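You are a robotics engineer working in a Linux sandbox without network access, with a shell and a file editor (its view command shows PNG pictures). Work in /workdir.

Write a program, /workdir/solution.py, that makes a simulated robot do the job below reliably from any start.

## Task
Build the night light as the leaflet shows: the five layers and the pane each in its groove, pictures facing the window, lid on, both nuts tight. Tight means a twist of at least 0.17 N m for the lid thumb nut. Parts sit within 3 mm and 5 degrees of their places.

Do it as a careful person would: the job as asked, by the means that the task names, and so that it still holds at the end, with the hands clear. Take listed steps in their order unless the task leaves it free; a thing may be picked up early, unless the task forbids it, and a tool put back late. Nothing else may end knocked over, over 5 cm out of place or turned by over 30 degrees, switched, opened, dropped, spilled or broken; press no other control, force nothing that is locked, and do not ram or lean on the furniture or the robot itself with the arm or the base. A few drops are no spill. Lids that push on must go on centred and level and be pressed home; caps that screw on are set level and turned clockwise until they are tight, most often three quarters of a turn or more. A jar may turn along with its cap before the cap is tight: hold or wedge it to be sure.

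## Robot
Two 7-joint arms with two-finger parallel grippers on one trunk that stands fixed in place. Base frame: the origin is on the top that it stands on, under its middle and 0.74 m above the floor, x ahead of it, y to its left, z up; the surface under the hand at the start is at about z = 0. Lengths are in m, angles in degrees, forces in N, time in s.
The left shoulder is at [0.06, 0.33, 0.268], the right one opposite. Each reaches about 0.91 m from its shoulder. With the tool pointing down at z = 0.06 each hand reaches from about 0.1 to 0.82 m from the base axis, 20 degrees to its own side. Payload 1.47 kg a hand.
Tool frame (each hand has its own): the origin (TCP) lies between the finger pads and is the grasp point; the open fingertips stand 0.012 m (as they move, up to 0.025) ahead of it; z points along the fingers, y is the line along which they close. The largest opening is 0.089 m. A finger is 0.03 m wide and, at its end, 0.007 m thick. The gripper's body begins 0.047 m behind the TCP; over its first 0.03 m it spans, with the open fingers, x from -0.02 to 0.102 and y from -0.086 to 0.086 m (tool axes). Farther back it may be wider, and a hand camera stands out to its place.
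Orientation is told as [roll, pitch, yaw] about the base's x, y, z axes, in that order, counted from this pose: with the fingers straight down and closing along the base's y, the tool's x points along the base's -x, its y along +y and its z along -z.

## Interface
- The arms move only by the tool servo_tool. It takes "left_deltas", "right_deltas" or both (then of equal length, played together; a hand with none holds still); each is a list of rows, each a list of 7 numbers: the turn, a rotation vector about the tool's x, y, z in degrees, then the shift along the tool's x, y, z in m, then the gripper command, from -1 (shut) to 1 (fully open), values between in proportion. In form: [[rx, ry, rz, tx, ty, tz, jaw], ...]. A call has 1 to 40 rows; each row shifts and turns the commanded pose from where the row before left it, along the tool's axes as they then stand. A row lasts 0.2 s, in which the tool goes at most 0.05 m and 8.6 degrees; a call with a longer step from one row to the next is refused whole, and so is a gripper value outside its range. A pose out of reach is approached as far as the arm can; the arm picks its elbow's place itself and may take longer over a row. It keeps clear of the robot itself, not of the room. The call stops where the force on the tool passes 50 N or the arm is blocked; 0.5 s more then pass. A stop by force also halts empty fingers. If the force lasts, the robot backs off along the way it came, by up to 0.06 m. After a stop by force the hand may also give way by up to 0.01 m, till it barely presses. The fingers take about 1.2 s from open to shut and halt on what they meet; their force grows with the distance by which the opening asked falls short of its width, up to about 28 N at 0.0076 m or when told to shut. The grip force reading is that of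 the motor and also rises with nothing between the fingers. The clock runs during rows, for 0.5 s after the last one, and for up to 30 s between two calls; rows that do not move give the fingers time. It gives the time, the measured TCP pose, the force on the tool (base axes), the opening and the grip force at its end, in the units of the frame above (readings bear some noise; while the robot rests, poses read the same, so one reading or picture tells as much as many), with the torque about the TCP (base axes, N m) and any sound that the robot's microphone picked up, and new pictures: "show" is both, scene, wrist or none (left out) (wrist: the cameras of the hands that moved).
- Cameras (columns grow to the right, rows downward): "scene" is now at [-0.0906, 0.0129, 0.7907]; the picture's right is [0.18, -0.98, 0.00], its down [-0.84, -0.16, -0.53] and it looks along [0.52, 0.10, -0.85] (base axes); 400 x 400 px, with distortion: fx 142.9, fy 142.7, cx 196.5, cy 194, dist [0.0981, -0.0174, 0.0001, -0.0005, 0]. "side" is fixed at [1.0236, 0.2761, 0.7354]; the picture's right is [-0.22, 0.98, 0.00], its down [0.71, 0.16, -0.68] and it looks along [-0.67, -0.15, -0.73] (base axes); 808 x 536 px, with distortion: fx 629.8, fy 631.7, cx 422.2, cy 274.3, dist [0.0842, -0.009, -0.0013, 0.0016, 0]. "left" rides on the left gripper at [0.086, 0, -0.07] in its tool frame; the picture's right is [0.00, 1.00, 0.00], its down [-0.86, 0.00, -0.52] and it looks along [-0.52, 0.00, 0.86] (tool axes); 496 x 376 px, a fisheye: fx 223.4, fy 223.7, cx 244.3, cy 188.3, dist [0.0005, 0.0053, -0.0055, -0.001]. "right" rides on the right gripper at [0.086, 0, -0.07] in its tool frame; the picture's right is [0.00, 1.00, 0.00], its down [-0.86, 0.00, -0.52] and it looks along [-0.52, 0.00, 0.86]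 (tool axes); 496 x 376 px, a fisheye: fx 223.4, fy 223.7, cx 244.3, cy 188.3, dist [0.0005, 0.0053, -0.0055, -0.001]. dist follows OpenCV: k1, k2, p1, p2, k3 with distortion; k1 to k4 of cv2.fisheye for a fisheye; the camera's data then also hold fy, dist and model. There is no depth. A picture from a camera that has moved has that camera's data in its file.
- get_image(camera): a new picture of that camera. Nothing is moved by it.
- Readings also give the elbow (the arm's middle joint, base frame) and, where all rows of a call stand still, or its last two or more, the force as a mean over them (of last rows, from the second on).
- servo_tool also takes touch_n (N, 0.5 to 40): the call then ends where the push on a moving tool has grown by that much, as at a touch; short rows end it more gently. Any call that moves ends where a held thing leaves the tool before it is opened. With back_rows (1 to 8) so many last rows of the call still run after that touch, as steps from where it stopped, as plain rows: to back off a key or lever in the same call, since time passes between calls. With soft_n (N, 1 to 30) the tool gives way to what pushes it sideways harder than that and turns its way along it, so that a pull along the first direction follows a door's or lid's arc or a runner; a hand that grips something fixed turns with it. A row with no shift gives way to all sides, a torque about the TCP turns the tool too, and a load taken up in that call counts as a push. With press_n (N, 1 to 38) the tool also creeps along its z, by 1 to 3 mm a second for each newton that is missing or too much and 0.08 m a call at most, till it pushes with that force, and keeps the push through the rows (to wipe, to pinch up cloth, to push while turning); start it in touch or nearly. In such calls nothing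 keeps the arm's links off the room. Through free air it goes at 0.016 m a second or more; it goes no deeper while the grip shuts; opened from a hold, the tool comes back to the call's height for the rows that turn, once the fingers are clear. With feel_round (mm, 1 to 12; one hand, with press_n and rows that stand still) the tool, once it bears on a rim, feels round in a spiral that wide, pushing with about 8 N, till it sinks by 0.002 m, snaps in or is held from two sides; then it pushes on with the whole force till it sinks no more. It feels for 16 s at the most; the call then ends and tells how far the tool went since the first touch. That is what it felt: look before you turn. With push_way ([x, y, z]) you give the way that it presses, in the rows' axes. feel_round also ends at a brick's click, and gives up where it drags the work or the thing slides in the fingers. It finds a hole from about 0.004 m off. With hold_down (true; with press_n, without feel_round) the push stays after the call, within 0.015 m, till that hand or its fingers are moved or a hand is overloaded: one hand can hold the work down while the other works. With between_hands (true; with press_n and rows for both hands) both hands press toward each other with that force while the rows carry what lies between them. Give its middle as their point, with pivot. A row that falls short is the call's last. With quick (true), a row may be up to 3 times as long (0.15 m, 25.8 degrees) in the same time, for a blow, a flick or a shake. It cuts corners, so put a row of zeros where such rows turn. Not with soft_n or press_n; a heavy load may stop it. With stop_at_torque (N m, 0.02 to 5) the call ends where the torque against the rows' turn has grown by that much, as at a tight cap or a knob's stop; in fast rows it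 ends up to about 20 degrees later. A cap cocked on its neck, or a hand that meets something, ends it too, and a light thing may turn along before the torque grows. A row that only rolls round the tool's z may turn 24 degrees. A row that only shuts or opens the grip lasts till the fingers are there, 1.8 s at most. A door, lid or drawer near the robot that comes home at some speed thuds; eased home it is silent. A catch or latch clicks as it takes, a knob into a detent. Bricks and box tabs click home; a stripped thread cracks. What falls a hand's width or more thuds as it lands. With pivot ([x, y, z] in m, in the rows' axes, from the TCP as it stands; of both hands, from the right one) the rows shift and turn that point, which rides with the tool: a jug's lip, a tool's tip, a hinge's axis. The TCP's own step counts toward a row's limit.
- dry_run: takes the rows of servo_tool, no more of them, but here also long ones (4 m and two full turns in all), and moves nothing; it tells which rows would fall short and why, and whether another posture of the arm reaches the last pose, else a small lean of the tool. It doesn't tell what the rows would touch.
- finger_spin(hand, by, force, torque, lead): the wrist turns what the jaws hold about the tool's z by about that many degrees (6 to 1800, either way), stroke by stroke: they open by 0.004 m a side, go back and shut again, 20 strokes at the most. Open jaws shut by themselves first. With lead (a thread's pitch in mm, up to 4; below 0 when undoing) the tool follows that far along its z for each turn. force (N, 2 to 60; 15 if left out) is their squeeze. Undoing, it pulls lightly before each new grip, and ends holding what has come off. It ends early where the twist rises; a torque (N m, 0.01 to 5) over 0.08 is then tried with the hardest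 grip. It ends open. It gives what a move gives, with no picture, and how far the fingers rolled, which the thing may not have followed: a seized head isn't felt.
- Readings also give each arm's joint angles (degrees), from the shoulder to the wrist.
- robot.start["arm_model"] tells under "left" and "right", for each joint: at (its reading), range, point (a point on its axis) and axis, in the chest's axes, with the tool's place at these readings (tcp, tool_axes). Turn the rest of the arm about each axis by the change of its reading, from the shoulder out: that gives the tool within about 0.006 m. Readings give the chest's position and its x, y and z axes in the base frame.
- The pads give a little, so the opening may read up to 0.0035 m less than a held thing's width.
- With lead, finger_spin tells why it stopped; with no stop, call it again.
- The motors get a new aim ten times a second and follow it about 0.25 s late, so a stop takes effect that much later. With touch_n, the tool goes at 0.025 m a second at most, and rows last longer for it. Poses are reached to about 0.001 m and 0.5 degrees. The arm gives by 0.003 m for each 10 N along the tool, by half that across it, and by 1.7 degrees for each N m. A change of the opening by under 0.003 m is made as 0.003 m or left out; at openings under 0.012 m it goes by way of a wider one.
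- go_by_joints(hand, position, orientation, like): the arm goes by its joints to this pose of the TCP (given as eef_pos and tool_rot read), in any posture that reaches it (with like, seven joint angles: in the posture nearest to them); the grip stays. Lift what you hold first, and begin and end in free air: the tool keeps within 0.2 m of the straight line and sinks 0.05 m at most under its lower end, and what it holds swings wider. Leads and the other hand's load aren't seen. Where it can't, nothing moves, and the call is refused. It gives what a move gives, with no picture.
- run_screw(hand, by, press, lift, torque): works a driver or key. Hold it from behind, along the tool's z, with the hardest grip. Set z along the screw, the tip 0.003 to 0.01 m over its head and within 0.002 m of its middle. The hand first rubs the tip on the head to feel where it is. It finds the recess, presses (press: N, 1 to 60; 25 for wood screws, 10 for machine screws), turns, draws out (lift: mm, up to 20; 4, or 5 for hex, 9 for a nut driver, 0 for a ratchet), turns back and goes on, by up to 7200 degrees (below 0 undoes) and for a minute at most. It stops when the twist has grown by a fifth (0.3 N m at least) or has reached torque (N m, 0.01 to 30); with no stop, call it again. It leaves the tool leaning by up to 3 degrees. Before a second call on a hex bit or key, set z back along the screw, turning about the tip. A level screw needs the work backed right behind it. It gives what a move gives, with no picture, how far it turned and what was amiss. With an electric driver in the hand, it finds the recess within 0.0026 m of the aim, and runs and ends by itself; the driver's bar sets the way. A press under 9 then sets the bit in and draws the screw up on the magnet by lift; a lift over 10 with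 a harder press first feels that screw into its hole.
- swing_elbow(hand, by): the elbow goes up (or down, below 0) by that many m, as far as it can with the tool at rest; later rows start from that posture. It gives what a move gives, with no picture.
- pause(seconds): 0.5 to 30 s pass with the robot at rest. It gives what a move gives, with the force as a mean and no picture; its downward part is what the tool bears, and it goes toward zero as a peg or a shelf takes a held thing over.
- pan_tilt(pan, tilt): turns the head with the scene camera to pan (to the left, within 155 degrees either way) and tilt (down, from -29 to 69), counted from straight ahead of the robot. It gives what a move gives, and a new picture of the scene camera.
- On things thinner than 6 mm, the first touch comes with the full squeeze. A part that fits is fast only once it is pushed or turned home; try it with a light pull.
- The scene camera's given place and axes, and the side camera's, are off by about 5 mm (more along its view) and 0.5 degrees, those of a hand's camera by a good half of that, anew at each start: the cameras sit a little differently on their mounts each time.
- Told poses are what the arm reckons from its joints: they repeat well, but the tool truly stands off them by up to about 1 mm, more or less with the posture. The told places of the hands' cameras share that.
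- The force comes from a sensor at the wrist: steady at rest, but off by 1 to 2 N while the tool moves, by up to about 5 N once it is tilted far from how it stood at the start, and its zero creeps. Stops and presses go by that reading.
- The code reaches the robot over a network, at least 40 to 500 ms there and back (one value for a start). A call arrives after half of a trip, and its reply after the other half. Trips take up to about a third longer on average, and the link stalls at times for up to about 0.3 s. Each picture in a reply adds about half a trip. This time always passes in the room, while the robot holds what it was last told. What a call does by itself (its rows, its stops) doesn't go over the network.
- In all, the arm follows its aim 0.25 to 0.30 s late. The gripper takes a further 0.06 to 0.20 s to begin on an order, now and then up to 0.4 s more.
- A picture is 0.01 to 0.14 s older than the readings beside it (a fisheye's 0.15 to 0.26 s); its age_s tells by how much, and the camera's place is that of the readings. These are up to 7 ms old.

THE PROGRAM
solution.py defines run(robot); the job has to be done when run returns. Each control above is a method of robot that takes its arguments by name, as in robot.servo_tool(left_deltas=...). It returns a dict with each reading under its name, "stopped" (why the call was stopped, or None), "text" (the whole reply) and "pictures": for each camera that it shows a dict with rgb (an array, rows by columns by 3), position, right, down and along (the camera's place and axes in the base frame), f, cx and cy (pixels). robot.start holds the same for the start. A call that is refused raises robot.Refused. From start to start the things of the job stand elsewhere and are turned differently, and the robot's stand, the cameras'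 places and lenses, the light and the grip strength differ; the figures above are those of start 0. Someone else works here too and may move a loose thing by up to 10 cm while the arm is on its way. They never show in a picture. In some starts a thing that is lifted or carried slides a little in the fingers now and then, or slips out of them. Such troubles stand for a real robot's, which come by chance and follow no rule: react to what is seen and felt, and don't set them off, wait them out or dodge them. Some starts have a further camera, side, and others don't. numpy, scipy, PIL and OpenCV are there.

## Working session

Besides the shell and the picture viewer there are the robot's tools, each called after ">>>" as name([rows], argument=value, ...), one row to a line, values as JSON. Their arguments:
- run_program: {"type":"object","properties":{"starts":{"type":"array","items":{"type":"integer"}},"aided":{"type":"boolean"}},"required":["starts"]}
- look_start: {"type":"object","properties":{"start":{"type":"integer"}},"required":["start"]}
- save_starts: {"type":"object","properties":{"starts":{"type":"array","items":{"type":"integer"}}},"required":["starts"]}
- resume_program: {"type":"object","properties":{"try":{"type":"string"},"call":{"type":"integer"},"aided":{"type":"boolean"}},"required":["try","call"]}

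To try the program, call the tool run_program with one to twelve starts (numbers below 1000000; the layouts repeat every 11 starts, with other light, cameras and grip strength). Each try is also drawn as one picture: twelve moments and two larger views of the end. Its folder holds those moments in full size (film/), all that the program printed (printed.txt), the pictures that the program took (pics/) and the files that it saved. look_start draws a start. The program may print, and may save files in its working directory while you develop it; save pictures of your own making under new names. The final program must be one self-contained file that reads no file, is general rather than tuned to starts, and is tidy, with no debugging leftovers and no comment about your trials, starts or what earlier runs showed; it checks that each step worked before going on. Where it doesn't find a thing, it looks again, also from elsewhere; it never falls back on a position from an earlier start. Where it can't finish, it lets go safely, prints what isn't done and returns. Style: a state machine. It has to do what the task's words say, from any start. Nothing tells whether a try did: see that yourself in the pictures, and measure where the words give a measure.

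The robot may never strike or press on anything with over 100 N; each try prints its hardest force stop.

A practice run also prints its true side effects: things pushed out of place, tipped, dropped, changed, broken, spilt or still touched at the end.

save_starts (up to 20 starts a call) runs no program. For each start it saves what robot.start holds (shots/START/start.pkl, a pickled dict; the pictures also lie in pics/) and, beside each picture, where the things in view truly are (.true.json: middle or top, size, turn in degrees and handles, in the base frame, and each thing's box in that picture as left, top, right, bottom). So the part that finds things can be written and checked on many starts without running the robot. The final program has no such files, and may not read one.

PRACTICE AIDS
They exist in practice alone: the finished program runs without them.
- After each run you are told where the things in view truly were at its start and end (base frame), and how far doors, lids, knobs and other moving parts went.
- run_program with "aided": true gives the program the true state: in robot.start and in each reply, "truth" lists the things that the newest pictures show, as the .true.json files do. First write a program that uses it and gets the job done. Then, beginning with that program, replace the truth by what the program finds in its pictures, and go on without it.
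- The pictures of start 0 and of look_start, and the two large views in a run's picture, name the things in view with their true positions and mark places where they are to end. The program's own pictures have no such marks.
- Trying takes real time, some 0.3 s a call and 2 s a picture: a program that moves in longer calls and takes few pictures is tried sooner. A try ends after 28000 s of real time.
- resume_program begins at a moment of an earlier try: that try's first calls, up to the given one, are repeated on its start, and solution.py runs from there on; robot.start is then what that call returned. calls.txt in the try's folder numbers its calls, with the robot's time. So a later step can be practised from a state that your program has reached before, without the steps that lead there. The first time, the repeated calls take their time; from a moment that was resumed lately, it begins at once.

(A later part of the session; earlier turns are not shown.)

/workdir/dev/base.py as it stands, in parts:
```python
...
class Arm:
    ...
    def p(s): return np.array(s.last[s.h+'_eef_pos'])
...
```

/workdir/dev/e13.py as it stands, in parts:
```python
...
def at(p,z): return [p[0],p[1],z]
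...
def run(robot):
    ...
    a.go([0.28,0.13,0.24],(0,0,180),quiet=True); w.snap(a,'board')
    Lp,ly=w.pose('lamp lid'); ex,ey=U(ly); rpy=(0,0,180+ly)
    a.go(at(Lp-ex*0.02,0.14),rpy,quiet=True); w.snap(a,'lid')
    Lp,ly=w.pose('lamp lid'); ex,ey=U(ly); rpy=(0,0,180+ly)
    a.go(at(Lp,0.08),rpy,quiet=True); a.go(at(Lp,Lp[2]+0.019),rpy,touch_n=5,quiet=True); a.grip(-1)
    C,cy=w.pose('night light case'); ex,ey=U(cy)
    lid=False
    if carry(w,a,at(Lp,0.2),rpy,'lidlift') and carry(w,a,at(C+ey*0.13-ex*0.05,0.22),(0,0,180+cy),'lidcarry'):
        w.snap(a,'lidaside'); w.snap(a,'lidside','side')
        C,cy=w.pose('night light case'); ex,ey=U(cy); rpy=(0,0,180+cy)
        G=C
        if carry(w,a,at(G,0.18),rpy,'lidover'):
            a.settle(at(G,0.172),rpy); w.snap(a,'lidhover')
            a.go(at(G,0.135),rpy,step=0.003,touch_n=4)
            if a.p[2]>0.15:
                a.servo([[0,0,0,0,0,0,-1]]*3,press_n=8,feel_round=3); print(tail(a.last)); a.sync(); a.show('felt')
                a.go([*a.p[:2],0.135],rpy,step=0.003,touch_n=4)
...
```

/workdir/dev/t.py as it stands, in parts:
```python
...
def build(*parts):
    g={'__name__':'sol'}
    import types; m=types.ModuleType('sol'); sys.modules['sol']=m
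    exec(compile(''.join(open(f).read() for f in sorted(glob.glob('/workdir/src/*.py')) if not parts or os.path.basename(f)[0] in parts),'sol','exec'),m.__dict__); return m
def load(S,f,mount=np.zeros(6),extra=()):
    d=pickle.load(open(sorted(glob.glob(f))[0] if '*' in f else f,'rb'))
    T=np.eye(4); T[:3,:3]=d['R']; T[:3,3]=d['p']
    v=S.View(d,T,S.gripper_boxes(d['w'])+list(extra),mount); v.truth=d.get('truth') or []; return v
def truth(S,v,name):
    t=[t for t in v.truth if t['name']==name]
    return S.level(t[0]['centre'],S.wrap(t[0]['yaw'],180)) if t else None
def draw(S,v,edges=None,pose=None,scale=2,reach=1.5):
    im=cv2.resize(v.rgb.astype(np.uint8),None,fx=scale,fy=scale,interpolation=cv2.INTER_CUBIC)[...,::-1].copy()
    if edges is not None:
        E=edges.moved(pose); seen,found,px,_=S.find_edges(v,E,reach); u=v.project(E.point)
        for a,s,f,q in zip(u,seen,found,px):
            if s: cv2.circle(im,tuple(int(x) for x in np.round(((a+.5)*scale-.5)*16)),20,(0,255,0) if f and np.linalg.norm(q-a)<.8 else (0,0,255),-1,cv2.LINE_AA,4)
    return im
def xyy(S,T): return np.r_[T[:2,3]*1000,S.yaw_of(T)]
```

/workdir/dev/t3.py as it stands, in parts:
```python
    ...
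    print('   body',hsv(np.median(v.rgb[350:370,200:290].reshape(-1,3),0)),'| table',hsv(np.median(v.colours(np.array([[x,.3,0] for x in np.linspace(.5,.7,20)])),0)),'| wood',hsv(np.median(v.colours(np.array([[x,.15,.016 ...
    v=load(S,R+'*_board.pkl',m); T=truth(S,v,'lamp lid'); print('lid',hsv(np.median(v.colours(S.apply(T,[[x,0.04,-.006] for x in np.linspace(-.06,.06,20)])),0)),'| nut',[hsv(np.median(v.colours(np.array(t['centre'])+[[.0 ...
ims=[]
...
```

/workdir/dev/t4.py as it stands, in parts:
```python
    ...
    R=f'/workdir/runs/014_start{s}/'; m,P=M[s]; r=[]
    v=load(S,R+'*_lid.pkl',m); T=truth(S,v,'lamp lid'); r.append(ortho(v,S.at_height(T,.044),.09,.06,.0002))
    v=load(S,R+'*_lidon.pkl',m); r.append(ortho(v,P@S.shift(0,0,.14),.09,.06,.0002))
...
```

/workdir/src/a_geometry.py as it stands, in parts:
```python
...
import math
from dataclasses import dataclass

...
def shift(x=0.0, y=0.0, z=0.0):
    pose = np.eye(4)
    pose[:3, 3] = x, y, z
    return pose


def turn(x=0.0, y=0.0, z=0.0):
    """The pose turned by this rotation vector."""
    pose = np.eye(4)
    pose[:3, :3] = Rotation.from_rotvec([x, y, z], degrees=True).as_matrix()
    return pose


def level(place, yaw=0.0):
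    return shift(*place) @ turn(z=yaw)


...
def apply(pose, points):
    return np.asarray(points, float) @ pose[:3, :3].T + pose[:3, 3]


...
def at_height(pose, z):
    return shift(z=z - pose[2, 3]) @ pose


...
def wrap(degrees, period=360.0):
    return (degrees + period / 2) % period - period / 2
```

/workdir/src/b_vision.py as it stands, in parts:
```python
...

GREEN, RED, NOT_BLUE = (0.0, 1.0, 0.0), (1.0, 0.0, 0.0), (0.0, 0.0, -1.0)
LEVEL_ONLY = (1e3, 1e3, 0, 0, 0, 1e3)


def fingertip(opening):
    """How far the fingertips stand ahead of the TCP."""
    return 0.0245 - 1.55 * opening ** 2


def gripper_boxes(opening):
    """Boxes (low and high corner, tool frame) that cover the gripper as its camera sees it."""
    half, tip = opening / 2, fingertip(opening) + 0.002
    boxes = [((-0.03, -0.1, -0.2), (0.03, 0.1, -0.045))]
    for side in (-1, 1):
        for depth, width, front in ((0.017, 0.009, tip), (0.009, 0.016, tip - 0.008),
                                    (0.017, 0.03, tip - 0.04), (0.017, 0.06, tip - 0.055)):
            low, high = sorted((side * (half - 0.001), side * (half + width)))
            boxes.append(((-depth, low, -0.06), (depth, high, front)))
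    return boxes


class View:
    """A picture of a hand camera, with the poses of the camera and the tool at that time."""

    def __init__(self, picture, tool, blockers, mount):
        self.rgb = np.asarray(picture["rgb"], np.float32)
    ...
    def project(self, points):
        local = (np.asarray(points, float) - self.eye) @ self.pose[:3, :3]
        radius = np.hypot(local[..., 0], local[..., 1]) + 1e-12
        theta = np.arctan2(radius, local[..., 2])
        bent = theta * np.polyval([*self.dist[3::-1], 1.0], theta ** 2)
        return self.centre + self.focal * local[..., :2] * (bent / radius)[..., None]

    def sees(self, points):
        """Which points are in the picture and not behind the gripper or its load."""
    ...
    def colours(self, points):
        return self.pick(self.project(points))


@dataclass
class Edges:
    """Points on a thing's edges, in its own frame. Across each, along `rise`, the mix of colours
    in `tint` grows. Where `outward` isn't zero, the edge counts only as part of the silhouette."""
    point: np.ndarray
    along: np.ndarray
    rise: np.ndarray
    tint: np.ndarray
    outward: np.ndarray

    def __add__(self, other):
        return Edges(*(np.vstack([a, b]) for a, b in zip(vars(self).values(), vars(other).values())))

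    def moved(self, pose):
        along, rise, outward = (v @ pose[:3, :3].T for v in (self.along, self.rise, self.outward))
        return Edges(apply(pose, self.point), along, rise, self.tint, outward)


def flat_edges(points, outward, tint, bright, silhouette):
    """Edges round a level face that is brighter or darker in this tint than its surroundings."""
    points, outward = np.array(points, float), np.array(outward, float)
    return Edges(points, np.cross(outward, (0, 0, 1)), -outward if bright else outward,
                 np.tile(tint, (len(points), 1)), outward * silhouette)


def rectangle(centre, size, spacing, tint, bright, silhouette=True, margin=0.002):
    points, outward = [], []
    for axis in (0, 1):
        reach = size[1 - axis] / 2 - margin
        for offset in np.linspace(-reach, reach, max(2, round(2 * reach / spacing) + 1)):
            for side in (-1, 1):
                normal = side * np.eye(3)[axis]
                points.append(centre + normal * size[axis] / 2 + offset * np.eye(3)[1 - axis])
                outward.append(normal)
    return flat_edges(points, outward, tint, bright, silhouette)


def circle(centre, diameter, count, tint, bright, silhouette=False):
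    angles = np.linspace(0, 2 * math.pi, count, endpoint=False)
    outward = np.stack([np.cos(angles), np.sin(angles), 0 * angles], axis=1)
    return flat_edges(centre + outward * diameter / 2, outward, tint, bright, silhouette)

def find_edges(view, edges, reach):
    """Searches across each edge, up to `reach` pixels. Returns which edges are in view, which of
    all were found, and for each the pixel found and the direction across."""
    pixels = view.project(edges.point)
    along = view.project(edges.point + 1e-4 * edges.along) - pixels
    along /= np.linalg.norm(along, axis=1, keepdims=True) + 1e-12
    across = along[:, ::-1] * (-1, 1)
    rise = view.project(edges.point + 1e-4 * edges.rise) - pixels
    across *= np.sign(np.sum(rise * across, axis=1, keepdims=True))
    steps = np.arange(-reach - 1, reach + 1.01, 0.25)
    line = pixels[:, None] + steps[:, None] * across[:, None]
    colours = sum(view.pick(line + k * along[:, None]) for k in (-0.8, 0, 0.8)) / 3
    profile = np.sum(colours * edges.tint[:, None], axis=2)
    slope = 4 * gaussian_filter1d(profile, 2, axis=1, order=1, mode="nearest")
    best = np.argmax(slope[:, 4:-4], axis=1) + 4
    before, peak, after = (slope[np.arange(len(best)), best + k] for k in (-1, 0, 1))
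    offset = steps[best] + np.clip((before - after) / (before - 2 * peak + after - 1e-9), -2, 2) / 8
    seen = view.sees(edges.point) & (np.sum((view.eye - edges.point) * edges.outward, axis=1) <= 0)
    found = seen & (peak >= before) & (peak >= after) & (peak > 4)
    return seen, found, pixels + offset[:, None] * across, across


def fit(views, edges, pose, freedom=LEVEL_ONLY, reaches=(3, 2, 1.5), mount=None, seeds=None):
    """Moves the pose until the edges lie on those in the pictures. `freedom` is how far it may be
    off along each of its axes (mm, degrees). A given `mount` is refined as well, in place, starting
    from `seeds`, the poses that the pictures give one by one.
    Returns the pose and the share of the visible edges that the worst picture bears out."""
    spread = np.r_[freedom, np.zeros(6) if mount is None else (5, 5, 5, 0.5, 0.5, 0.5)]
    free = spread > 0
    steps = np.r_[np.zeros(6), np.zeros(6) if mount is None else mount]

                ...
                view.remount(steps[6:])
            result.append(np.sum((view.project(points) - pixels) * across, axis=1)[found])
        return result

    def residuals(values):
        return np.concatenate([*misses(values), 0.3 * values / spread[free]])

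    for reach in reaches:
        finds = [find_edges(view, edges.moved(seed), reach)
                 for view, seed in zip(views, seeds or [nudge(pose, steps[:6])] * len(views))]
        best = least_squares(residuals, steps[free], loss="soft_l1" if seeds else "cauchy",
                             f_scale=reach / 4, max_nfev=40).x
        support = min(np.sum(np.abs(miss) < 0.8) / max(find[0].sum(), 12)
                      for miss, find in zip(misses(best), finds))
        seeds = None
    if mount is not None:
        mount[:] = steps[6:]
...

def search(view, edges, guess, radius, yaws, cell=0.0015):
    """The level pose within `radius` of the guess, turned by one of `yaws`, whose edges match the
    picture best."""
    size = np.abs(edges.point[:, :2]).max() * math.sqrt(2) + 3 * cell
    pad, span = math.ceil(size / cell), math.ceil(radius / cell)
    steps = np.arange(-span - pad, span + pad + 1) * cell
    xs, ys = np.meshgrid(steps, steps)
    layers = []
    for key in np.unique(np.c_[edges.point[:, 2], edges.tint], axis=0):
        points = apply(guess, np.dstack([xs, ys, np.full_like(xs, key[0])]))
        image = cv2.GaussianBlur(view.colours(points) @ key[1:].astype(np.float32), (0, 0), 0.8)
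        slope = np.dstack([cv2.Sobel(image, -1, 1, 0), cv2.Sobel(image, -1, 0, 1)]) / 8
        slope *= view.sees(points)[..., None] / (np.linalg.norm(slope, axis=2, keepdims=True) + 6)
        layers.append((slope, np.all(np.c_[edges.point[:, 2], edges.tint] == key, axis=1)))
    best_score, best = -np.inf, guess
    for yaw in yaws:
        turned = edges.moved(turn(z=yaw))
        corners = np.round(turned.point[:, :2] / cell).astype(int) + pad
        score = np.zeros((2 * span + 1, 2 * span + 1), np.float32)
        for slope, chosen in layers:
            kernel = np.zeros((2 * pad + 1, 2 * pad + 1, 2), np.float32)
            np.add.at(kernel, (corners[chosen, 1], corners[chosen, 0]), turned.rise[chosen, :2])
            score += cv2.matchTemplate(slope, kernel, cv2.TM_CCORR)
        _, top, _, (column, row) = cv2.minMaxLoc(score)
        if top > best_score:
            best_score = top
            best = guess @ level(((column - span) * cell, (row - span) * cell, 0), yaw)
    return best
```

View /workdir/v1.png

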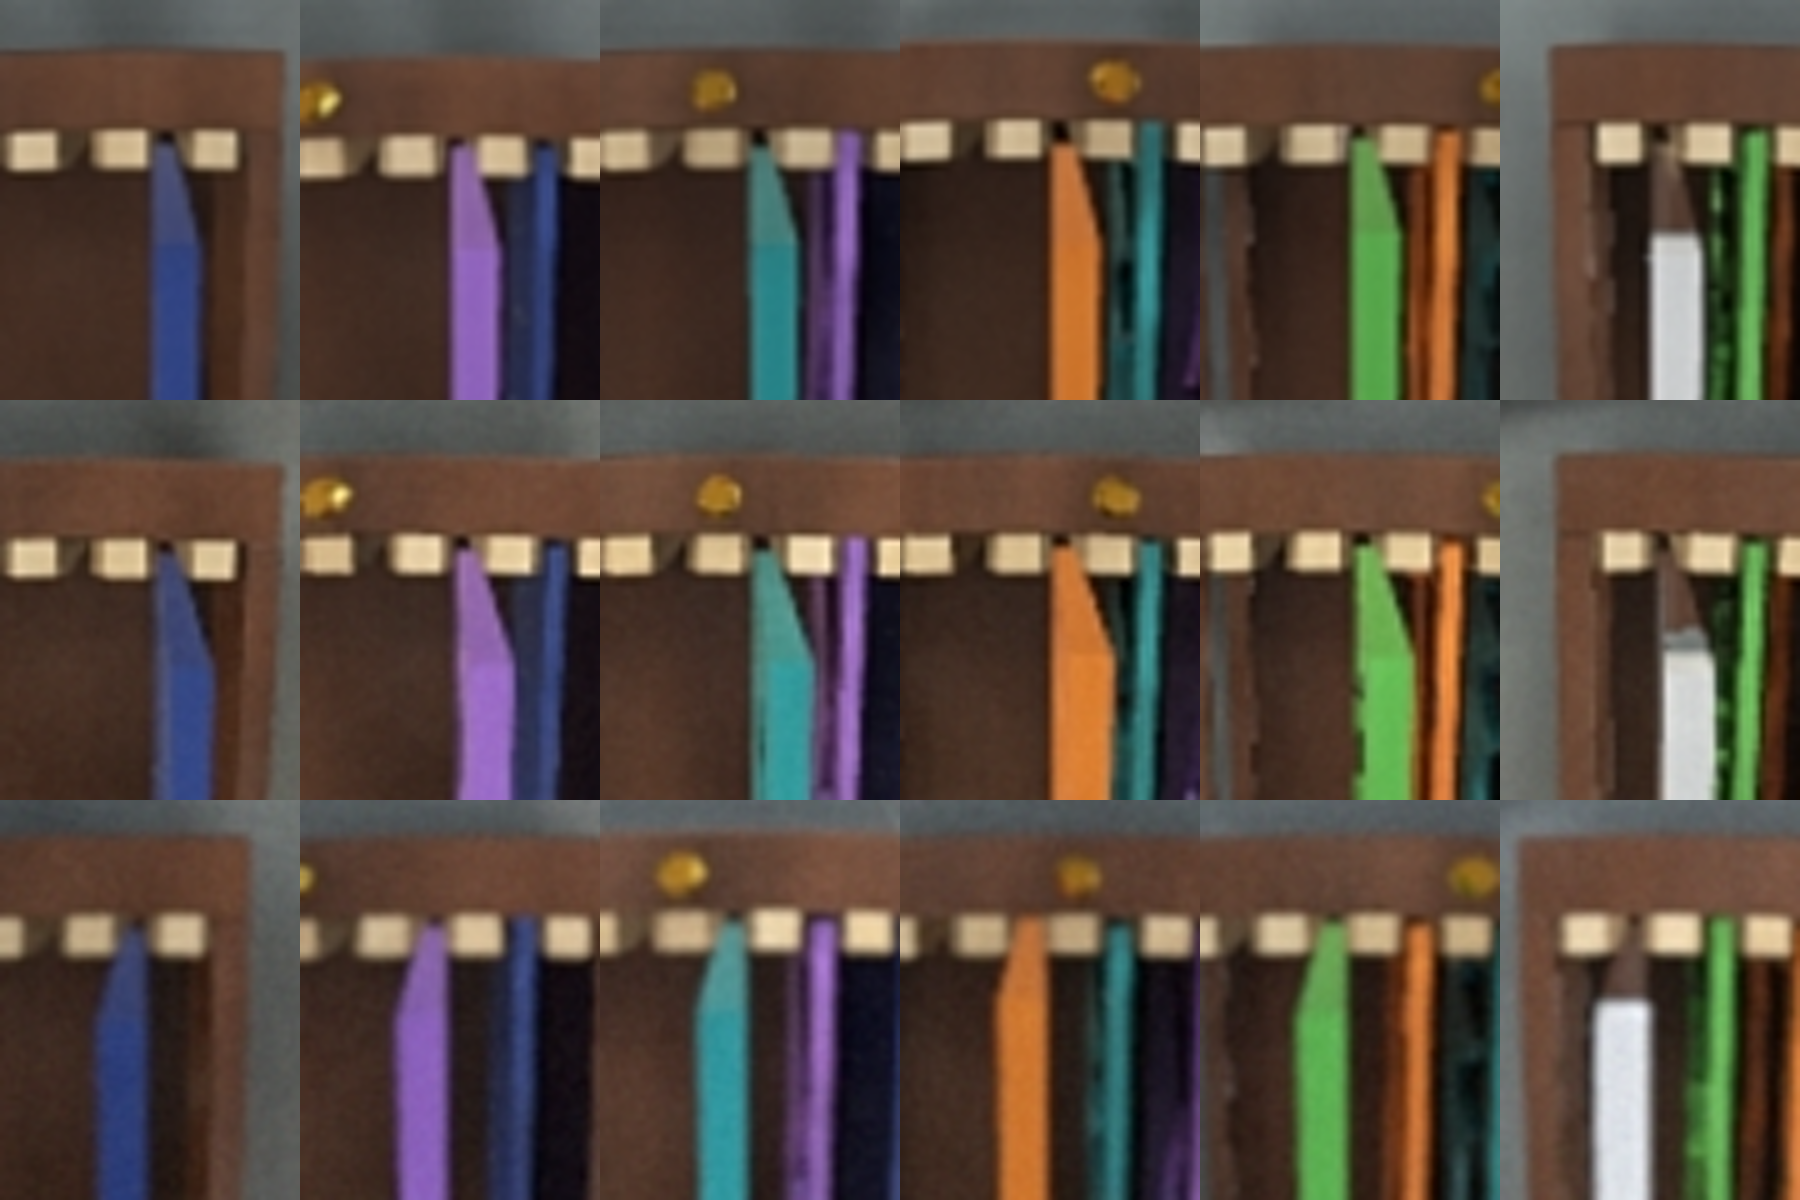

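```bash
cd /workdir; python - <<'E'
s=open('src/b_vision.py').read()
a=s.index('GREEN, RED'); b=s.index('def fingertip')
s=s[:a]+'''LEVEL_ONLY = (1e3, 1e3, 0, 0, 0, 1e3)


def green(rgb):
    return rgb[..., 1]


def whiteness(rgb):
    return rgb.min(axis=-1)


def chroma(hue):
    """A function that tells how far colours stand from grey toward this hue."""
    weights = np.cos(np.radians(hue - np.array([0, 120, 240]))).astype(np.float32)
    return lambda rgb: rgb @ weights


def likeness(hue, saturation):
    """A function that is above zero only for colours near this hue and over this saturation."""
    along, across = chroma(hue), chroma(hue + 90)
    return lambda rgb: np.maximum(along(rgb) - 1.5 * abs(across(rgb)) - saturation * rgb.max(axis=-1), 0)


'''+s[b:]
a=s.index('@dataclass\nclass Edges'); b=s.index('def find_edges')
s=s[:a]+'''@dataclass
class Edges:
    """Points on a thing's edges, in its own frame. Across each, along `rise`, the thing's tint
    grows. An edge shows from in front of its `face`, and only from behind its `side`, if any."""
    point: np.ndarray
    along: np.ndarray
    rise: np.ndarray
    face: np.ndarray
    side: np.ndarray

    def __add__(self, other):
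        return Edges(*(np.vstack(pair) for pair in zip(vars(self).values(), vars(other).values())))

    def __getitem__(self, chosen):
        return Edges(*(values[chosen] for values in vars(self).values()))

    def moved(self, pose):
        point, *directions = vars(self).values()
        return Edges(apply(pose, point), *(values @ pose[:3, :3].T for values in directions))

    def shown(self, view):
        to_eye = view.eye - self.point
        facing = (np.sum(to_eye * self.face, axis=1) > 0) & (np.sum(to_eye * self.side, axis=1) <= 0)
        return facing & view.sees(self.point)


def flat_edges(points, outward, bright, solid):
    """Edges round a level face that is brighter or darker than what surrounds it. The sides of a
    solid look like its face, so its edges show only as its silhouette."""
    points, outward = np.array(points, float), np.array(outward, float)
    up = np.tile((0.0, 0.0, 1.0), (len(points), 1))
    return Edges(points, np.cross(outward, up), -outward if bright else outward, up, outward * solid)


def rectangle(centre, size, spacing, bright=True, solid=True, margin=0.002):
    points, outward = [], []
    for axis in (0, 1):
        reach = max(size[1 - axis] / 2 - margin, 0)
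        for offset in np.linspace(-reach, reach, max(2, round(2 * reach / spacing) + 1)):
            for sign in (-1, 1):
                normal = sign * np.eye(3)[axis]
                points.append(centre + normal * size[axis] / 2 + offset * np.eye(3)[1 - axis])
                outward.append(normal)
    return flat_edges(points, outward, bright, solid)


def circle(centre, diameter, count, bright=True, solid=False):
    angles = np.linspace(0, 2 * math.pi, count, endpoint=False)
    outward = np.stack([np.cos(angles), np.sin(angles), 0 * angles], axis=1)
    return flat_edges(centre + outward * diameter / 2, outward, bright, solid)


'''+s[b:]
s=s.replace('def find_edges(view, edges, reach):','def find_edges(view, edges, tint, reach):')
s=s.replace('''    profile = np.sum(colours * edges.tint[:, None], axis=2)
    slope = 4 * gaussian_filter1d(profile, 2''','''    slope = 4 * gaussian_filter1d(tint(colours), 2''')
s=s.replace('''    seen = view.sees(edges.point) & (np.sum((view.eye - edges.point) * edges.outward, axis=1) <= 0)
''','''    seen = edges.shown(view)
''')
s=s.replace('def fit(views, edges, pose,','def fit(views, edges, tint, pose,').replace('find_edges(view, edges.moved(seed), reach)','find_edges(view, edges.moved(seed), tint, reach)')
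a=s.index('def search(')
s=s[:a]+'''def search(view, edges, tint, guess, radius, yaws, cell=0.0015):
    """The level pose within `radius` of the guess, turned by one of `yaws`, whose edges match the
    picture best."""
    size = np.linalg.norm(edges.point[:, :2], axis=1).max() + 3 * cell
    pad, span = math.ceil(size / cell), math.ceil(radius / cell)
    steps = np.arange(-span - pad, span + pad + 1) * cell
    xs, ys = np.meshgrid(steps, steps)
    layers = []
    for height in np.unique(edges.point[:, 2]):
        points = apply(guess, np.dstack([xs, ys, np.full_like(xs, height)]))
        image = cv2.GaussianBlur(np.ascontiguousarray(tint(view.colours(points))), (0, 0), 0.8)
        slope = np.dstack([cv2.Sobel(image, -1, 1, 0), cv2.Sobel(image, -1, 0, 1)]) / 8
        slope *= view.sees(points)[..., None] / (np.linalg.norm(slope, axis=2, keepdims=True) + 6)
        layers.append((slope, edges[edges.point[:, 2] == height]))
    best_score, best = -np.inf, guess
    for yaw in yaws:
        score = np.zeros((2 * span + 1, 2 * span + 1), np.float32)
        for slope, layer in layers:
            turned = layer.moved(turn(z=yaw))
            columns, rows = (np.round(turned.point[:, :2] / cell).astype(int) + pad).T
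            kernel = np.zeros((2 * pad + 1, 2 * pad + 1, 2), np.float32)
            np.add.at(kernel, (rows, columns), turned.rise[:, :2])
            score += cv2.matchTemplate(slope, kernel, cv2.TM_CCORR)
        _, top, _, (column, row) = cv2.minMaxLoc(score)
        if top > best_score:
            best_score = top
            best = guess @ level(((column - span) * cell, (row - span) * cell, 0), yaw)
    return best
'''
open('src/b_vision.py','w').write(s)
E
cat > src/c_things.py <<'E'


# --------------------------------------------------------------------------------------- things

CASE_LENGTH, CASE_WIDTH, CASE_HEIGHT = 0.176, 0.112, 0.112
GROOVE_PITCH, GROOVE_TOP = 0.015, 0.111
STUD_OFFSET, STUD_TOP = 0.0815, 0.132
PLATE_LENGTH, PLATE_THICKNESS, PLATE_HEIGHT, RACK_TOP = 0.146, 0.003, 0.099, 0.103
LID_THICKNESS, LAMP_WIDTH, LAMP_TOP, LID_REST = 0.008, 0.034, 0.028, 0.016
NUT_DIAMETER, NUT_HEAD, NUT_HEIGHT, BOARD_TOP = 0.0245, 0.008, 0.013, 0.006
HALF_TURN = np.arange(-90, 90, 2.0)


@dataclass
class Thing:
    """What a thing looks like. Its `outline` in the `coarse` tint picks it out from the others,
    its `edges` in the `fine` tint give its exact pose."""
    name: str
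    outline: Edges
    coarse: Callable
    edges: Edges
    fine: Callable
    freedom: tuple
    least_support: float

    def refine(self, views, guess, freedom=None, reaches=(3, 2, 1.5)):
        """Its pose, if it is within a few pixels of the guess, else None."""
        pose, support = fit(views, self.edges, self.fine, guess, freedom or self.freedom, reaches)
        return pose if support >= self.least_support else None

    def find(self, view, guess, radius, yaws=HALF_TURN):
        """Its pose, if it is within `radius` of the guess and about as high, else None."""
        rough = search(view, self.outline, self.coarse, guess, radius, yaws)
        return self.refine([view], rough, reaches=(5, 3, 2, 1.5))


def make_case():
    """The origin is under its middle; +y is the window's side."""
    edges = rectangle((0, 0, CASE_HEIGHT), (CASE_LENGTH, CASE_WIDTH), 0.008, bright=False)
    for end in (-1, 1):
        for rib in range(-3, 4):
            centre = (end * 0.07135, rib * GROOVE_PITCH, CASE_HEIGHT)
            edges += rectangle(centre, (0.0061, 0.0074), 1, solid=False)
    return Thing("case", edges, green, edges, green, LEVEL_ONLY, 0.5)


def make_plate(name, hue=None, saturation=None):
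    """The origin is in the middle of its top edge. The pane, without a hue, shows only that edge."""
    top = rectangle((0, 0, 0), (PLATE_LENGTH, PLATE_THICKNESS), 0.006)
    if hue is None:
        return Thing(name, top, whiteness, top, whiteness, LEVEL_ONLY, 0.7)
    end = rectangle((0, 0, 0), (PLATE_HEIGHT, PLATE_THICKNESS), 0.008).moved(
        shift(PLATE_LENGTH / 2, 0, -PLATE_HEIGHT / 2) @ turn(y=90))
    return Thing(name, top, likeness(hue, saturation), top + end + end.moved(turn(z=180)),
                 chroma(hue), (1e3, 1e3, 0, 5, 0, 1e3), 0.55)


def make_lid():
    """The origin is in the middle of its underside."""
    edges = (rectangle((0, 0, LID_THICKNESS), (CASE_LENGTH, CASE_WIDTH), 0.01, bright=False)
             + rectangle((0, 0, LAMP_TOP), (0.062, LAMP_WIDTH), 0.004, margin=0.005)
             + circle((0, 0, LAMP_TOP), 0.01, 12, bright=False))
    return Thing("lid", edges, green, edges, green, (1e3, 1e3, 5, 0, 0, 1e3), 0.6)


def make_nut():
    """The origin is in the middle of its head's top."""
    top = circle((0, 0, 0), NUT_DIAMETER, 32, solid=True)
    foot = circle((0, 0, -NUT_HEAD), NUT_DIAMETER, 32)
    foot.face = -foot.rise
    return Thing("nut", top, likeness(43, 0.4), top + foot, chroma(48), (1e3, 1e3, 5, 0, 0, 0), 0.6)


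CASE, LID, NUT = make_case(), make_lid(), make_nut()
PLATES = [make_plate("sky layer", 229, 0.2), make_plate("mountain layer", 275, 0.15),
          make_plate("forest layer", 180, 0.25), make_plate("cottage layer", 24, 0.42),
          make_plate("meadow layer", 109, 0.2), make_plate("pane")]
E
sed -i 's/^from dataclasses import dataclass/from dataclasses import dataclass\nfrom typing import Callable/' src/a_geometry.py
cd dev; python - <<'E'
s=open('t.py').read()
a=s.index('def draw'); b=s.index('def xyy')
s=s[:a]+'''def draw(S,v,thing=None,pose=None,scale=2,reach=1.5,im=None,edges=None):
    if im is None: im=cv2.resize(v.rgb.astype(np.uint8),None,fx=scale,fy=scale,interpolation=cv2.INTER_CUBIC)[...,::-1].copy()
    if thing is not None and pose is not None:
        E=(edges or thing.edges).moved(pose); seen,found,px,_=S.find_edges(v,E,thing.fine,reach); u=v.project(E.point)
        for a,s,f,q in zip(u,seen,found,px):
            if s: cv2.circle(im,tuple(int(x) for x in np.round(((a+.5)*scale-.5)*16)),20,(0,255,0) if f and np.linalg.norm(q-a)<.8 else (0,0,255),-1,cv2.LINE_AA,4)
    return im
def sheet(ims,cols,f='/workdir/v1.png'):
    h=max(i.shape[0] for i in ims); w=max(i.shape[1] for i in ims)
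    ims=[cv2.copyMakeBorder(i,0,h-i.shape[0],0,w-i.shape[1],cv2.BORDER_CONSTANT) for i in ims]
    while len(ims)%cols: ims.append(0*ims[0])
    cv2.imwrite(f,np.vstack([np.hstack(ims[i:i+cols]) for i in range(0,len(ims),cols)]))
def crop(im,v,p,r,scale):
    u=(v.project(p)*scale).astype(int); im=cv2.copyMakeBorder(im,r*scale,r*scale,r*scale,r*scale,cv2.BORDER_CONSTANT); return im[u[1]:u[1]+2*r*scale,u[0]:u[0]+2*r*scale]
NAMES=['sky layer','mountain layer','forest layer','cottage layer','meadow layer','night light pane']
'''+s[b:]
open('t.py','w').write(s)
E
cat > t5.py <<'E'
from t import *
S=build('a','b','c'); M=pickle.load(open('mounts.pkl','rb'))
for s in (1,2,3,4,5,9):
    R=f'/workdir/runs/014_start{s}/'; m,P=M[s]
    for k,th in enumerate(S.PLATES):
        out=[]
        for n,rad,mm in (('over90',0.3,np.zeros(6)),('rack0',0.15,m),(f'rack{k}',0.03,m)):
            v=load(S,R+f'*_{n}.pkl',mm); T=truth(S,v,NAMES[k])
            if T is None: out.append('-'); continue
            T=S.at_height(T,.103); g=S.level((*v.eye[:2],.103)) if n=='over90' else T
            t0=time.time(); r=S.search(v,th.outline,th.coarse,g,rad,S.HALF_TURN); p,sup=S.fit([v],th.edges,th.fine,r,th.freedom,(5,3,2,1.5))
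            e=xyy(S,p)-xyy(S,T); e[2]=S.wrap(e[2],180)
            out.append('%s lean %.1f sup %.2f'%(np.round(e,1),np.degrees(p[2,1]),sup))
        print(s,k,' | '.join(out))
E
time python t5.py
```

```text
1 0 [-0.5  0.5  0.3] lean 1.1 sup 0.90 | [ 0.3 -0.3  0.1] lean -0.2 sup 1.00 | [ 0.3 -0.3  0.1] lean -0.2 sup 1.00
1 1 [1.7 0.4 0.2] lean -1.0 sup 0.93 | [ 0.6 -0.6  0.1] lean -0.1 sup 1.00 | [ 0.3 -0.4  0.1] lean -0.0 sup 1.00
1 2 [-0.   0.4 -0.1] lean 1.6 sup 0.90 | [-0.2 -0.2  0. ] lean 0.0 sup 1.00 | [-0.1 -0.2  0.1] lean -0.0 sup 1.00
1 3 [-52.4   0.7   1. ] lean -0.0 sup 0.12 | [ 0.9 -0.6  0.1] lean -0.0 sup 1.00 | [0.8 0.1 0.1] lean -0.3 sup 1.00
1 4 [-2.5  0.6  0.2] lean -0.2 sup 0.86 | [ 0.5 -0.2  0. ] lean -0.0 sup 1.00 | [ 0.7 -0.4  0.1] lean -0.0 sup 1.00
1 5 [-5.4  0.7  0.3] lean 0.0 sup 1.00 | [-0.8 -0.6  0.1] lean 0.0 sup 0.93 | [-1.1  0.  -0.3] lean 0.0 sup 0.74
2 0 [-2.8  0.6  0.2] lean 0.4 sup 0.95 | [0.2 0.7 0.7] lean 0.2 sup 0.93 | [0.2 0.7 0.7] lean 0.2 sup 0.93
2 1 [-2.9  0.8 -0.3] lean -0.3 sup 0.93 | [2.1 1.4 0.7] lean 0.3 sup 1.00 | [0.5 0.7 0.6] lean 0.3 sup 1.00
2 2 [-2.2  0.1 -0.1] lean -0.4 sup 0.93 | [-0.8  0.   0.6] lean 0.1 sup 0.93 | [0.5 0.9 0.6] lean 0.2 sup 0.93
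2 3 [-40.6   1.8   0. ] lean 0.0 sup 0.12 | [1.5 1.2 0.7] lean -0.4 sup 0.93 | [0.4 0.7 0.6] lean 0.2 sup 0.93
2 4 [-1.5  1.  -0.2] lean 0.5 sup 0.93 | [-0.   0.5  0.6] lean 0.2 sup 0.93 | [0.4 0.6 0.7] lean 0.2 sup 0.93
2 5 [-4.3  1.1 -0.2] lean 0.0 sup 1.00 | [-0.3  0.8  0.7] lean 0.0 sup 0.93 | [-0.4  0.2  0.6] lean 0.0 sup 0.93
3 0 [3.9 0.5 0.6] lean -0.1 sup 0.81 | [-0.   0.6 -0.3] lean -0.1 sup 1.00 | [-0.   0.6 -0.3] lean -0.1 sup 1.00
3 1 [ 8.2 -0.  -0. ] lean -1.4 sup 0.93 | [-0.2  0.9 -0. ] lean -0.0 sup 0.93 | [ 0.6  0.4 -0.3] lean -0.1 sup 0.93
3 2 [ 4.  -0.2  0.2] lean 0.0 sup 0.86 | [ 0.2  0.1 -0.2] lean -0.1 sup 0.93 | [-0.6  0.3 -0.3] lean -0.1 sup 0.93
3 3 [-10.9  -1.3  -0.2] lean 0.1 sup 0.69 | [ 0.1  0.6 -0. ] lean -0.0 sup 0.93 | [ 0.6  0.3 -0.4] lean -0.2 sup 1.00
3 4 [ 4.7  0.8 -0.1] lean 0.8 sup 0.83 | [ 0.3  0.5 -0.2] lean -0.1 sup 1.00 | [ 0.6  0.3 -0.2] lean -0.1 sup 1.00
3 5 [0.8 0.9 0.2] lean 0.0 sup 1.00 | [-1.4  0.3  0. ] lean 0.0 sup 0.93 | [-1.3  0.8 -0.3] lean 0.0 sup 0.93
4 0 [ 1.1 -3.   0.1] lean -0.0 sup 0.93 | [-0.4 -0.3  0.3] lean 0.0 sup 1.00 | [-0.4 -0.3  0.3] lean 0.0 sup 1.00
4 1 [ 0.9 -3.5 -0.4] lean -0.5 sup 0.93 | [ 0.3 -0.6  0.5] lean 0.1 sup 1.00 | [-0.4 -0.2  0.3] lean -0.0 sup 1.00
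4 2 [ 2.7 -3.1 -0.1] lean 0.4 sup 0.95 | [-0.9 -0.4  0.2] lean 0.1 sup 1.00 | [-0.5 -0.   0.2] lean 0.0 sup 0.96
4 3 [-26.7  -3.5  -0.6] lean 0.5 sup 0.67 | [ 0.1 -0.5  0.4] lean 0.1 sup 1.00 | [-0.5  0.   0.2] lean -0.0 sup 1.00
4 4 [ 1.8 -3.1 -0.6] lean 0.3 sup 0.93 | [-0.5 -0.3  0.2] lean 0.1 sup 1.00 | [-0.1 -0.2  0.3] lean 0.2 sup 1.00
4 5 [ 0.1 -2.6 -0.2] lean 0.0 sup 1.00 | [-1.1 -0.6  0.3] lean 0.0 sup 0.93 | [-1.3 -0.3  0.5] lean 0.0 sup 0.70
5 0 [2.8 3.4 0.3] lean 1.3 sup 0.90 | [0.1 0.4 0.2] lean 0.1 sup 1.00 | [0.1 0.4 0.2] lean 0.1 sup 1.00
5 1 [-1.3  3.4 -0.1] lean 0.1 sup 0.93 | [0.9 0.1 0.6] lean 0.1 sup 1.00 | [0.2 0.5 0.3] lean -0.1 sup 1.00
5 2 [3.  3.3 0.1] lean 1.3 sup 0.90 | [-0.5  0.2  0.1] lean 0.0 sup 1.00 | [-0.2  0.1  0.3] lean -0.1 sup 1.00
5 3 [-58.3   3.4  -0.5] lean -0.0 sup 0.49 | [0.6 0.1 0.5] lean -0.2 sup 1.00 | [0.1 0.3 0.3] lean -0.1 sup 1.00
5 4 [1.6 3.7 0.3] lean 1.0 sup 0.90 | [-0.2  0.3  0.2] lean 0.0 sup 1.00 | [0.3 0.4 0.2] lean -0.1 sup 1.00
5 5 [-2.1  3.6  0.1] lean 0.0 sup 1.00 | [-0.7  0.1  0.3] lean 0.0 sup 0.93 | [-1.   0.6  0.3] lean 0.0 sup 0.93
9 0 [11.  -3.8 -0.1] lean 1.7 sup 0.90 | [-0.1  0.1 -0.3] lean 0.3 sup 0.96 | [-0.1  0.1 -0.3] lean 0.3 sup 0.96
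9 1 [ 4.1 -5.  -0.3] lean -0.9 sup 0.93 | [-0.2 -1.1  0. ] lean -0.0 sup 0.93 | [ 0.3  0.2 -0.4] lean 0.5 sup 0.96
9 2 [ 3.1 -3.8  0.4] lean -1.3 sup 0.90 | [ 0.2  0.3 -0.5] lean -0.2 sup 1.00 | [ 0.1  0.1 -0.3] lean 0.2 sup 1.00
9 3 [19.5 -5.5 -0.2] lean -1.1 sup 0.90 | [-0.1 -0.7 -0.2] lean 0.1 sup 0.93 | [ 0.4 -0.1 -0.4] lean 0.6 sup 0.94
9 4 [ 4.2 -3.8 -0.3] lean -0.6 sup 0.81 | [ 0.2  0.4 -0.4] lean 0.2 sup 1.00 | [ 0.4 -0.1 -0.3] lean 0.2 sup 0.96
9 5 [ 2.3 -3.6 -0.2] lean 0.0 sup 1.00 | [-0.6 -0.4 -0.2] lean 0.0 sup 1.00 | [-0.8  0.5 -0.5] lean 0.0 sup 1.00
real	1m12.174s
user	1m10.766s
sys	0m1.096s
```

```bash
cd /workdir/dev; cat > t6.py <<'E'
from t import *
S=build('a','b','c'); M=pickle.load(open('mounts.pkl','rb')); ims=[]
LIDBOX=[((-.088,-.056,.025),(.088,.056,.034)),((-.031,-.017,.004),(.031,.017,.03))]
PL=[((-.073,-.003,.005),(.073,.003,.108))]
def ev(th,v,T,g,rad,yaws=None,z=False):
    r=S.search(v,th.outline,th.coarse,g,rad,S.HALF_TURN if yaws is None else yaws); p,sup=S.fit([v],th.edges,th.fine,r,th.freedom,(5,3,2,1.5))
    e=xyy(S,p)-xyy(S,T); e[2]=S.wrap(e[2],180)
    return p,'%s%s %.2f'%(np.round(e,1),' z%.1f'%(1000*p[2,3]) if z else '',sup)
for s in (1,2,3,4,5,9):
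    R=f'/workdir/runs/014_start{s}/'; m,P=M[s]; out=[]
    for n,ex in (('over90',()),('after0',()),('hover4',PL),('after4',()),('hover5',PL),('after5',()),('lidaside',LIDBOX)):
        v=load(S,R+f'*_{n}.pkl',m,ex); p,o=ev(S.CASE,v,P,S.level((*v.eye[:2],0)) if n=='over90' else P,0.25 if n=='over90' else .02,None if n=='over90' else np.arange(-6,7,2)); out.append(n+' '+o)
        if s==2 and n in('hover5','lidaside'): ims.append(draw(S,v,S.CASE,p))
    print(s,' | '.join(out)); out=[]
    for n,z in (('over90',.016),('board',.016),('lid',.016),('lidon',.112)):
        v=load(S,R+f'*_{n}.pkl',m); T=S.at_height(truth(S,v,'lamp lid'),z) if n!='lidon' else S.at_height(P,z); p,o=ev(S.LID,v,T,S.level((*v.eye[:2],z)),0.3 if n=='over90' else .15,z=True); out.append(n+' '+o)
        if s==2 and n in('lid','lidon'): ims.append(draw(S,v,S.LID,p))
    print('  LID',' | '.join(out)); out=[]
    V=[load(S,R+f'*_rcal{i}.pkl') for i in range(4)]; T=S.at_height(P,.112)
    seeds=[S.LID.find(v,T,0.02,np.arange(-4,4.1,2)) for v in V]; mr=np.zeros(6)
    Q,sup=S.fit(V,S.LID.edges,S.LID.fine,S.at_height(seeds[0],.112),reaches=(2,2,1.5),mount=mr,seeds=seeds); print('  rcal',xyy(S,Q)-xyy(S,p),round(sup,2),mr); M[s,'r']=(mr,Q)
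    for f in sorted(glob.glob(R+'*_nuts.pkl')+glob.glob(R+'*_nut.pkl'))+glob.glob(R+'*_lid.pkl')+glob.glob(R+'*_board.pkl'):
        v=load(S,f,mr if 'nut' in f else m); N=[np.array(t['centre']) for t in v.truth if 'nut' in t['name'] and t['centre'][2]<.05]
        r=S.search(v,S.NUT.outline,S.NUT.coarse,S.level((*v.eye[:2],.019)),.25,[0]); T=S.level(min(N,key=lambda n:np.linalg.norm(n[:2]-r[:2,3])))
        p,o=ev(S.NUT,v,T,r,.003,[0],True); out.append(o)
        if s in (2,3): ims.append(crop(draw(S,v,S.NUT,p,6),v,p[:3,3],35,6))
    print('  NUT',' | '.join(out))
pickle.dump(M,open('mounts.pkl','wb'))
sheet(ims[:4],2,'/workdir/v2.png'); sheet(ims[4:],4)
E
time python t6.py
```

```text
1 over90 [ 0.2 -0.1  0.1] 0.82 | after0 [ 0.2  0.2 -0. ] 0.92 | hover4 [-0.  -0.1  0. ] 0.93 | after4 [0. 0. 0.] 0.93 | hover5 [-0.2 -0.   0. ] 0.93 | after5 [-0.1  0.   0. ] 0.94 | lidaside [ 0.2 -0.3  0.1] 0.97
  LID over90 [ 5.  -2.  -0.4] z22.3 0.83 | board [ 0.1  0.  -0.5] z14.9 1.00 | lid [ 0.1 -0.1 -0.5] z15.4 0.93 | lidon [0.5 0.8 0.2] z111.0 0.96
  rcal [-0.21 -0.08 -0.56] 0.88 [ 1.97  4.52 -2.41 -0.26 -0.12  0.29]
  NUT [-0.7  3.   0. ] z9.3 1.00 | [-0.6  1.1  0. ] z16.3 1.00 | [-0.6  2.1  0. ] z9.5 1.00 | [ 1.6 -0.9  0. ] z15.6 1.00 | [-6.2  7.1  0. ] z6.8 1.00 | [-11.9   9.6   0. ] z-13.1 1.00
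2 over90 [0.3 0.  0.1] 0.77 | after0 [ 0.1 -0.  -0. ] 0.87 | hover4 [-0.  -0.1  0. ] 0.90 | after4 [-0.  -0.1  0. ] 0.91 | hover5 [-0.  -0.4  0.1] 0.93 | after5 [-0.1 -0.1  0.1] 0.93 | lidaside [ 1.4 -0.8  0.1] 0.96
  LID over90 [-0.7 -1.9  0.6] z11.5 0.96 | board [243.8  61.8  86.6] z22.4 0.25 | lid [ 0.3 -0.2  0.4] z13.4 0.98 | lidon [-0.2  0.4  0.6] z109.6 0.80
  rcal [-0.59 -0.6  -0.97] 0.84 [ 1.4   0.73  0.68 -0.05 -0.05 -0.11]
  NUT [-1.4  2.4  0. ] z11.4 1.00 | [2.3 0.1 0. ] z16.6 1.00 | [-1.4  2.5  0. ] z10.6 1.00 | [ 1.7 -0.3  0. ] z16.6 1.00 | [-5.5  6.   0. ] z5.7 1.00 | [-16.5   7.2   0. ] z-16.5 1.00
3 over90 [ 0.4 -0.6 -0. ] 0.68 | after0 [ 0.2 -0.2 -0.1] 0.83 | hover4 [-0.1  0.2 -0.1] 0.87 | after4 [ 0.3 -0.3 -0.2] 0.89 | hover5 [-0.  -0.2 -0.1] 0.85 | after5 [ 0.4 -0.1 -0.3] 0.91 | lidaside [-0.1 -0.7 -0.1] 0.89
  LID over90 [-0.4  1.9 -0.1] z11.8 0.87 | board [-0.9  1.3 -0.2] z12.5 0.94 | lid [ 0.4  0.2 -0.2] z14.5 0.90 | lidon [-0.6 -0.6 -0.6] z110.2 0.89
  rcal [ 0.34 -0.88  0.38] 0.9 [ 1.65 -1.54  1.51 -0.11  0.07 -0.1 ]
  NUT [4.4 3.5 0. ] z10.0 1.00 | [ 2.2 -0.2  0. ] z16.8 1.00 | [-0.2  2.6  0. ] z11.0 0.97 | [ 1.6 -0.3  0. ] z16.8 1.00 | [-1.6  6.9  0. ] z5.2 1.00 | [-11.6  14.3   0. ] z-16.6 1.00
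4 over90 [-0. -0.  0.] 0.89 | after0 [-0.2  0.1 -0. ] 0.86 | hover4 [-0.3 -0.1 -0. ] 0.81 | after4 [-0.   0.3  0. ] 0.89 | hover5 [-0.3 -0.3  0. ] 0.88 | after5 [-0.1  0.1  0. ] 0.91 | lidaside [ 0.  -0.7  0. ] 0.98
  LID over90 [ 2.6 -2.1  0.7] z19.1 0.97 | board [-1.  -0.2  0.6] z14.1 0.97 | lid [-0.  -0.   0.5] z15.5 0.94 | lidon [-0.5 -0.2 -0.1] z110.8 0.92
  rcal [ 0.06  0.2  -1.21] 0.88 [ 5.12  3.26 -3.34 -0.28 -0.33  0.63]
  NUT [-2.2  3.6  0. ] z10.0 1.00 | [ 1.  -0.2  0. ] z16.5 1.00 | [-2.   3.6  0. ] z10.4 0.96 | [0.6 0.1 0. ] z17.2 1.00 | [-2.5  3.5  0. ] z11.7 1.00 | [-17.6  10.3   0. ] z-15.0 1.00
5 over90 [-0.1  0.1 -0. ] 0.95 | after0 [-0.2 -0.1 -0.1] 0.88 | hover4 [ 0.  -0.5  0. ] 0.91 | after4 [-0.1  0.  -0.1] 0.92 | hover5 [-0.1 -0.8  0. ] 0.96 | after5 [ 0.1 -0.2 -0.1] 0.92 | lidaside [ 1.  -1.   0.1] 0.91
  LID over90 [ 0.4 -1.3  0.7] z15.3 0.96 | board [220.9 103.7  22.7] z14.3 0.31 | lid [ 0.4 -0.6  0.7] z16.0 0.92 | lidon [ 0.6  0.6 -0.2] z111.1 0.86
  rcal [-0.55 -0.14 -0.97] 0.89 [ 0.45  2.24 -4.02 -0.06 -0.23  0.75]
  NUT [-1.6  1.8  0. ] z10.7 1.00 | [-0.   1.1  0. ] z16.2 1.00 | [-1.5  1.4  0. ] z10.9 1.00 | [ 1.4 -0.8  0. ] z16.7 1.00 | [-4.1  5.7  0. ] z10.3 1.00 | [-12.    2.5   0. ] z3.6 1.00
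9 over90 [-0.2 -0.2  0.1] 0.84 | after0 [ 0.   0.2 -0. ] 0.89 | hover4 [-0.2  0.3 -0.1] 0.90 | after4 [ 0.3  0.1 -0.1] 0.92 | hover5 [-0.   0.3 -0.1] 0.91 | after5 [ 0.1  0.1 -0.2] 0.94 | lidaside [-1.1 -0.4  0. ] 0.89
  LID over90 [ 0.5  0.6 -1. ] z17.8 0.80 | board [34.3 -4.4 -1. ] z16.6 0.52 | lid [ 0.2 -0.5 -0.9] z16.5 0.96 | lidon [ 0.8  0.2 -0.2] z111.6 0.96
  rcal [-0.34 -0.28  0.43] 0.87 [ 2.51  0.7  -0.72 -0.37  0.02 -0.25]
  NUT [-2.9  2.1  0. ] z9.3 1.00 | [1.3 0.3 0. ] z16.1 1.00 | [-2.7  1.6  0. ] z10.5 0.97 | [ 0.6 -0.5  0. ] z16.2 1.00 | [-6.2  9.2  0. ] z4.8 1.00 | [-17.1  11.    0. ] z-18.2 1.00
real	0m50.239s
user	0m49.811s
sys	0m0.755s
```

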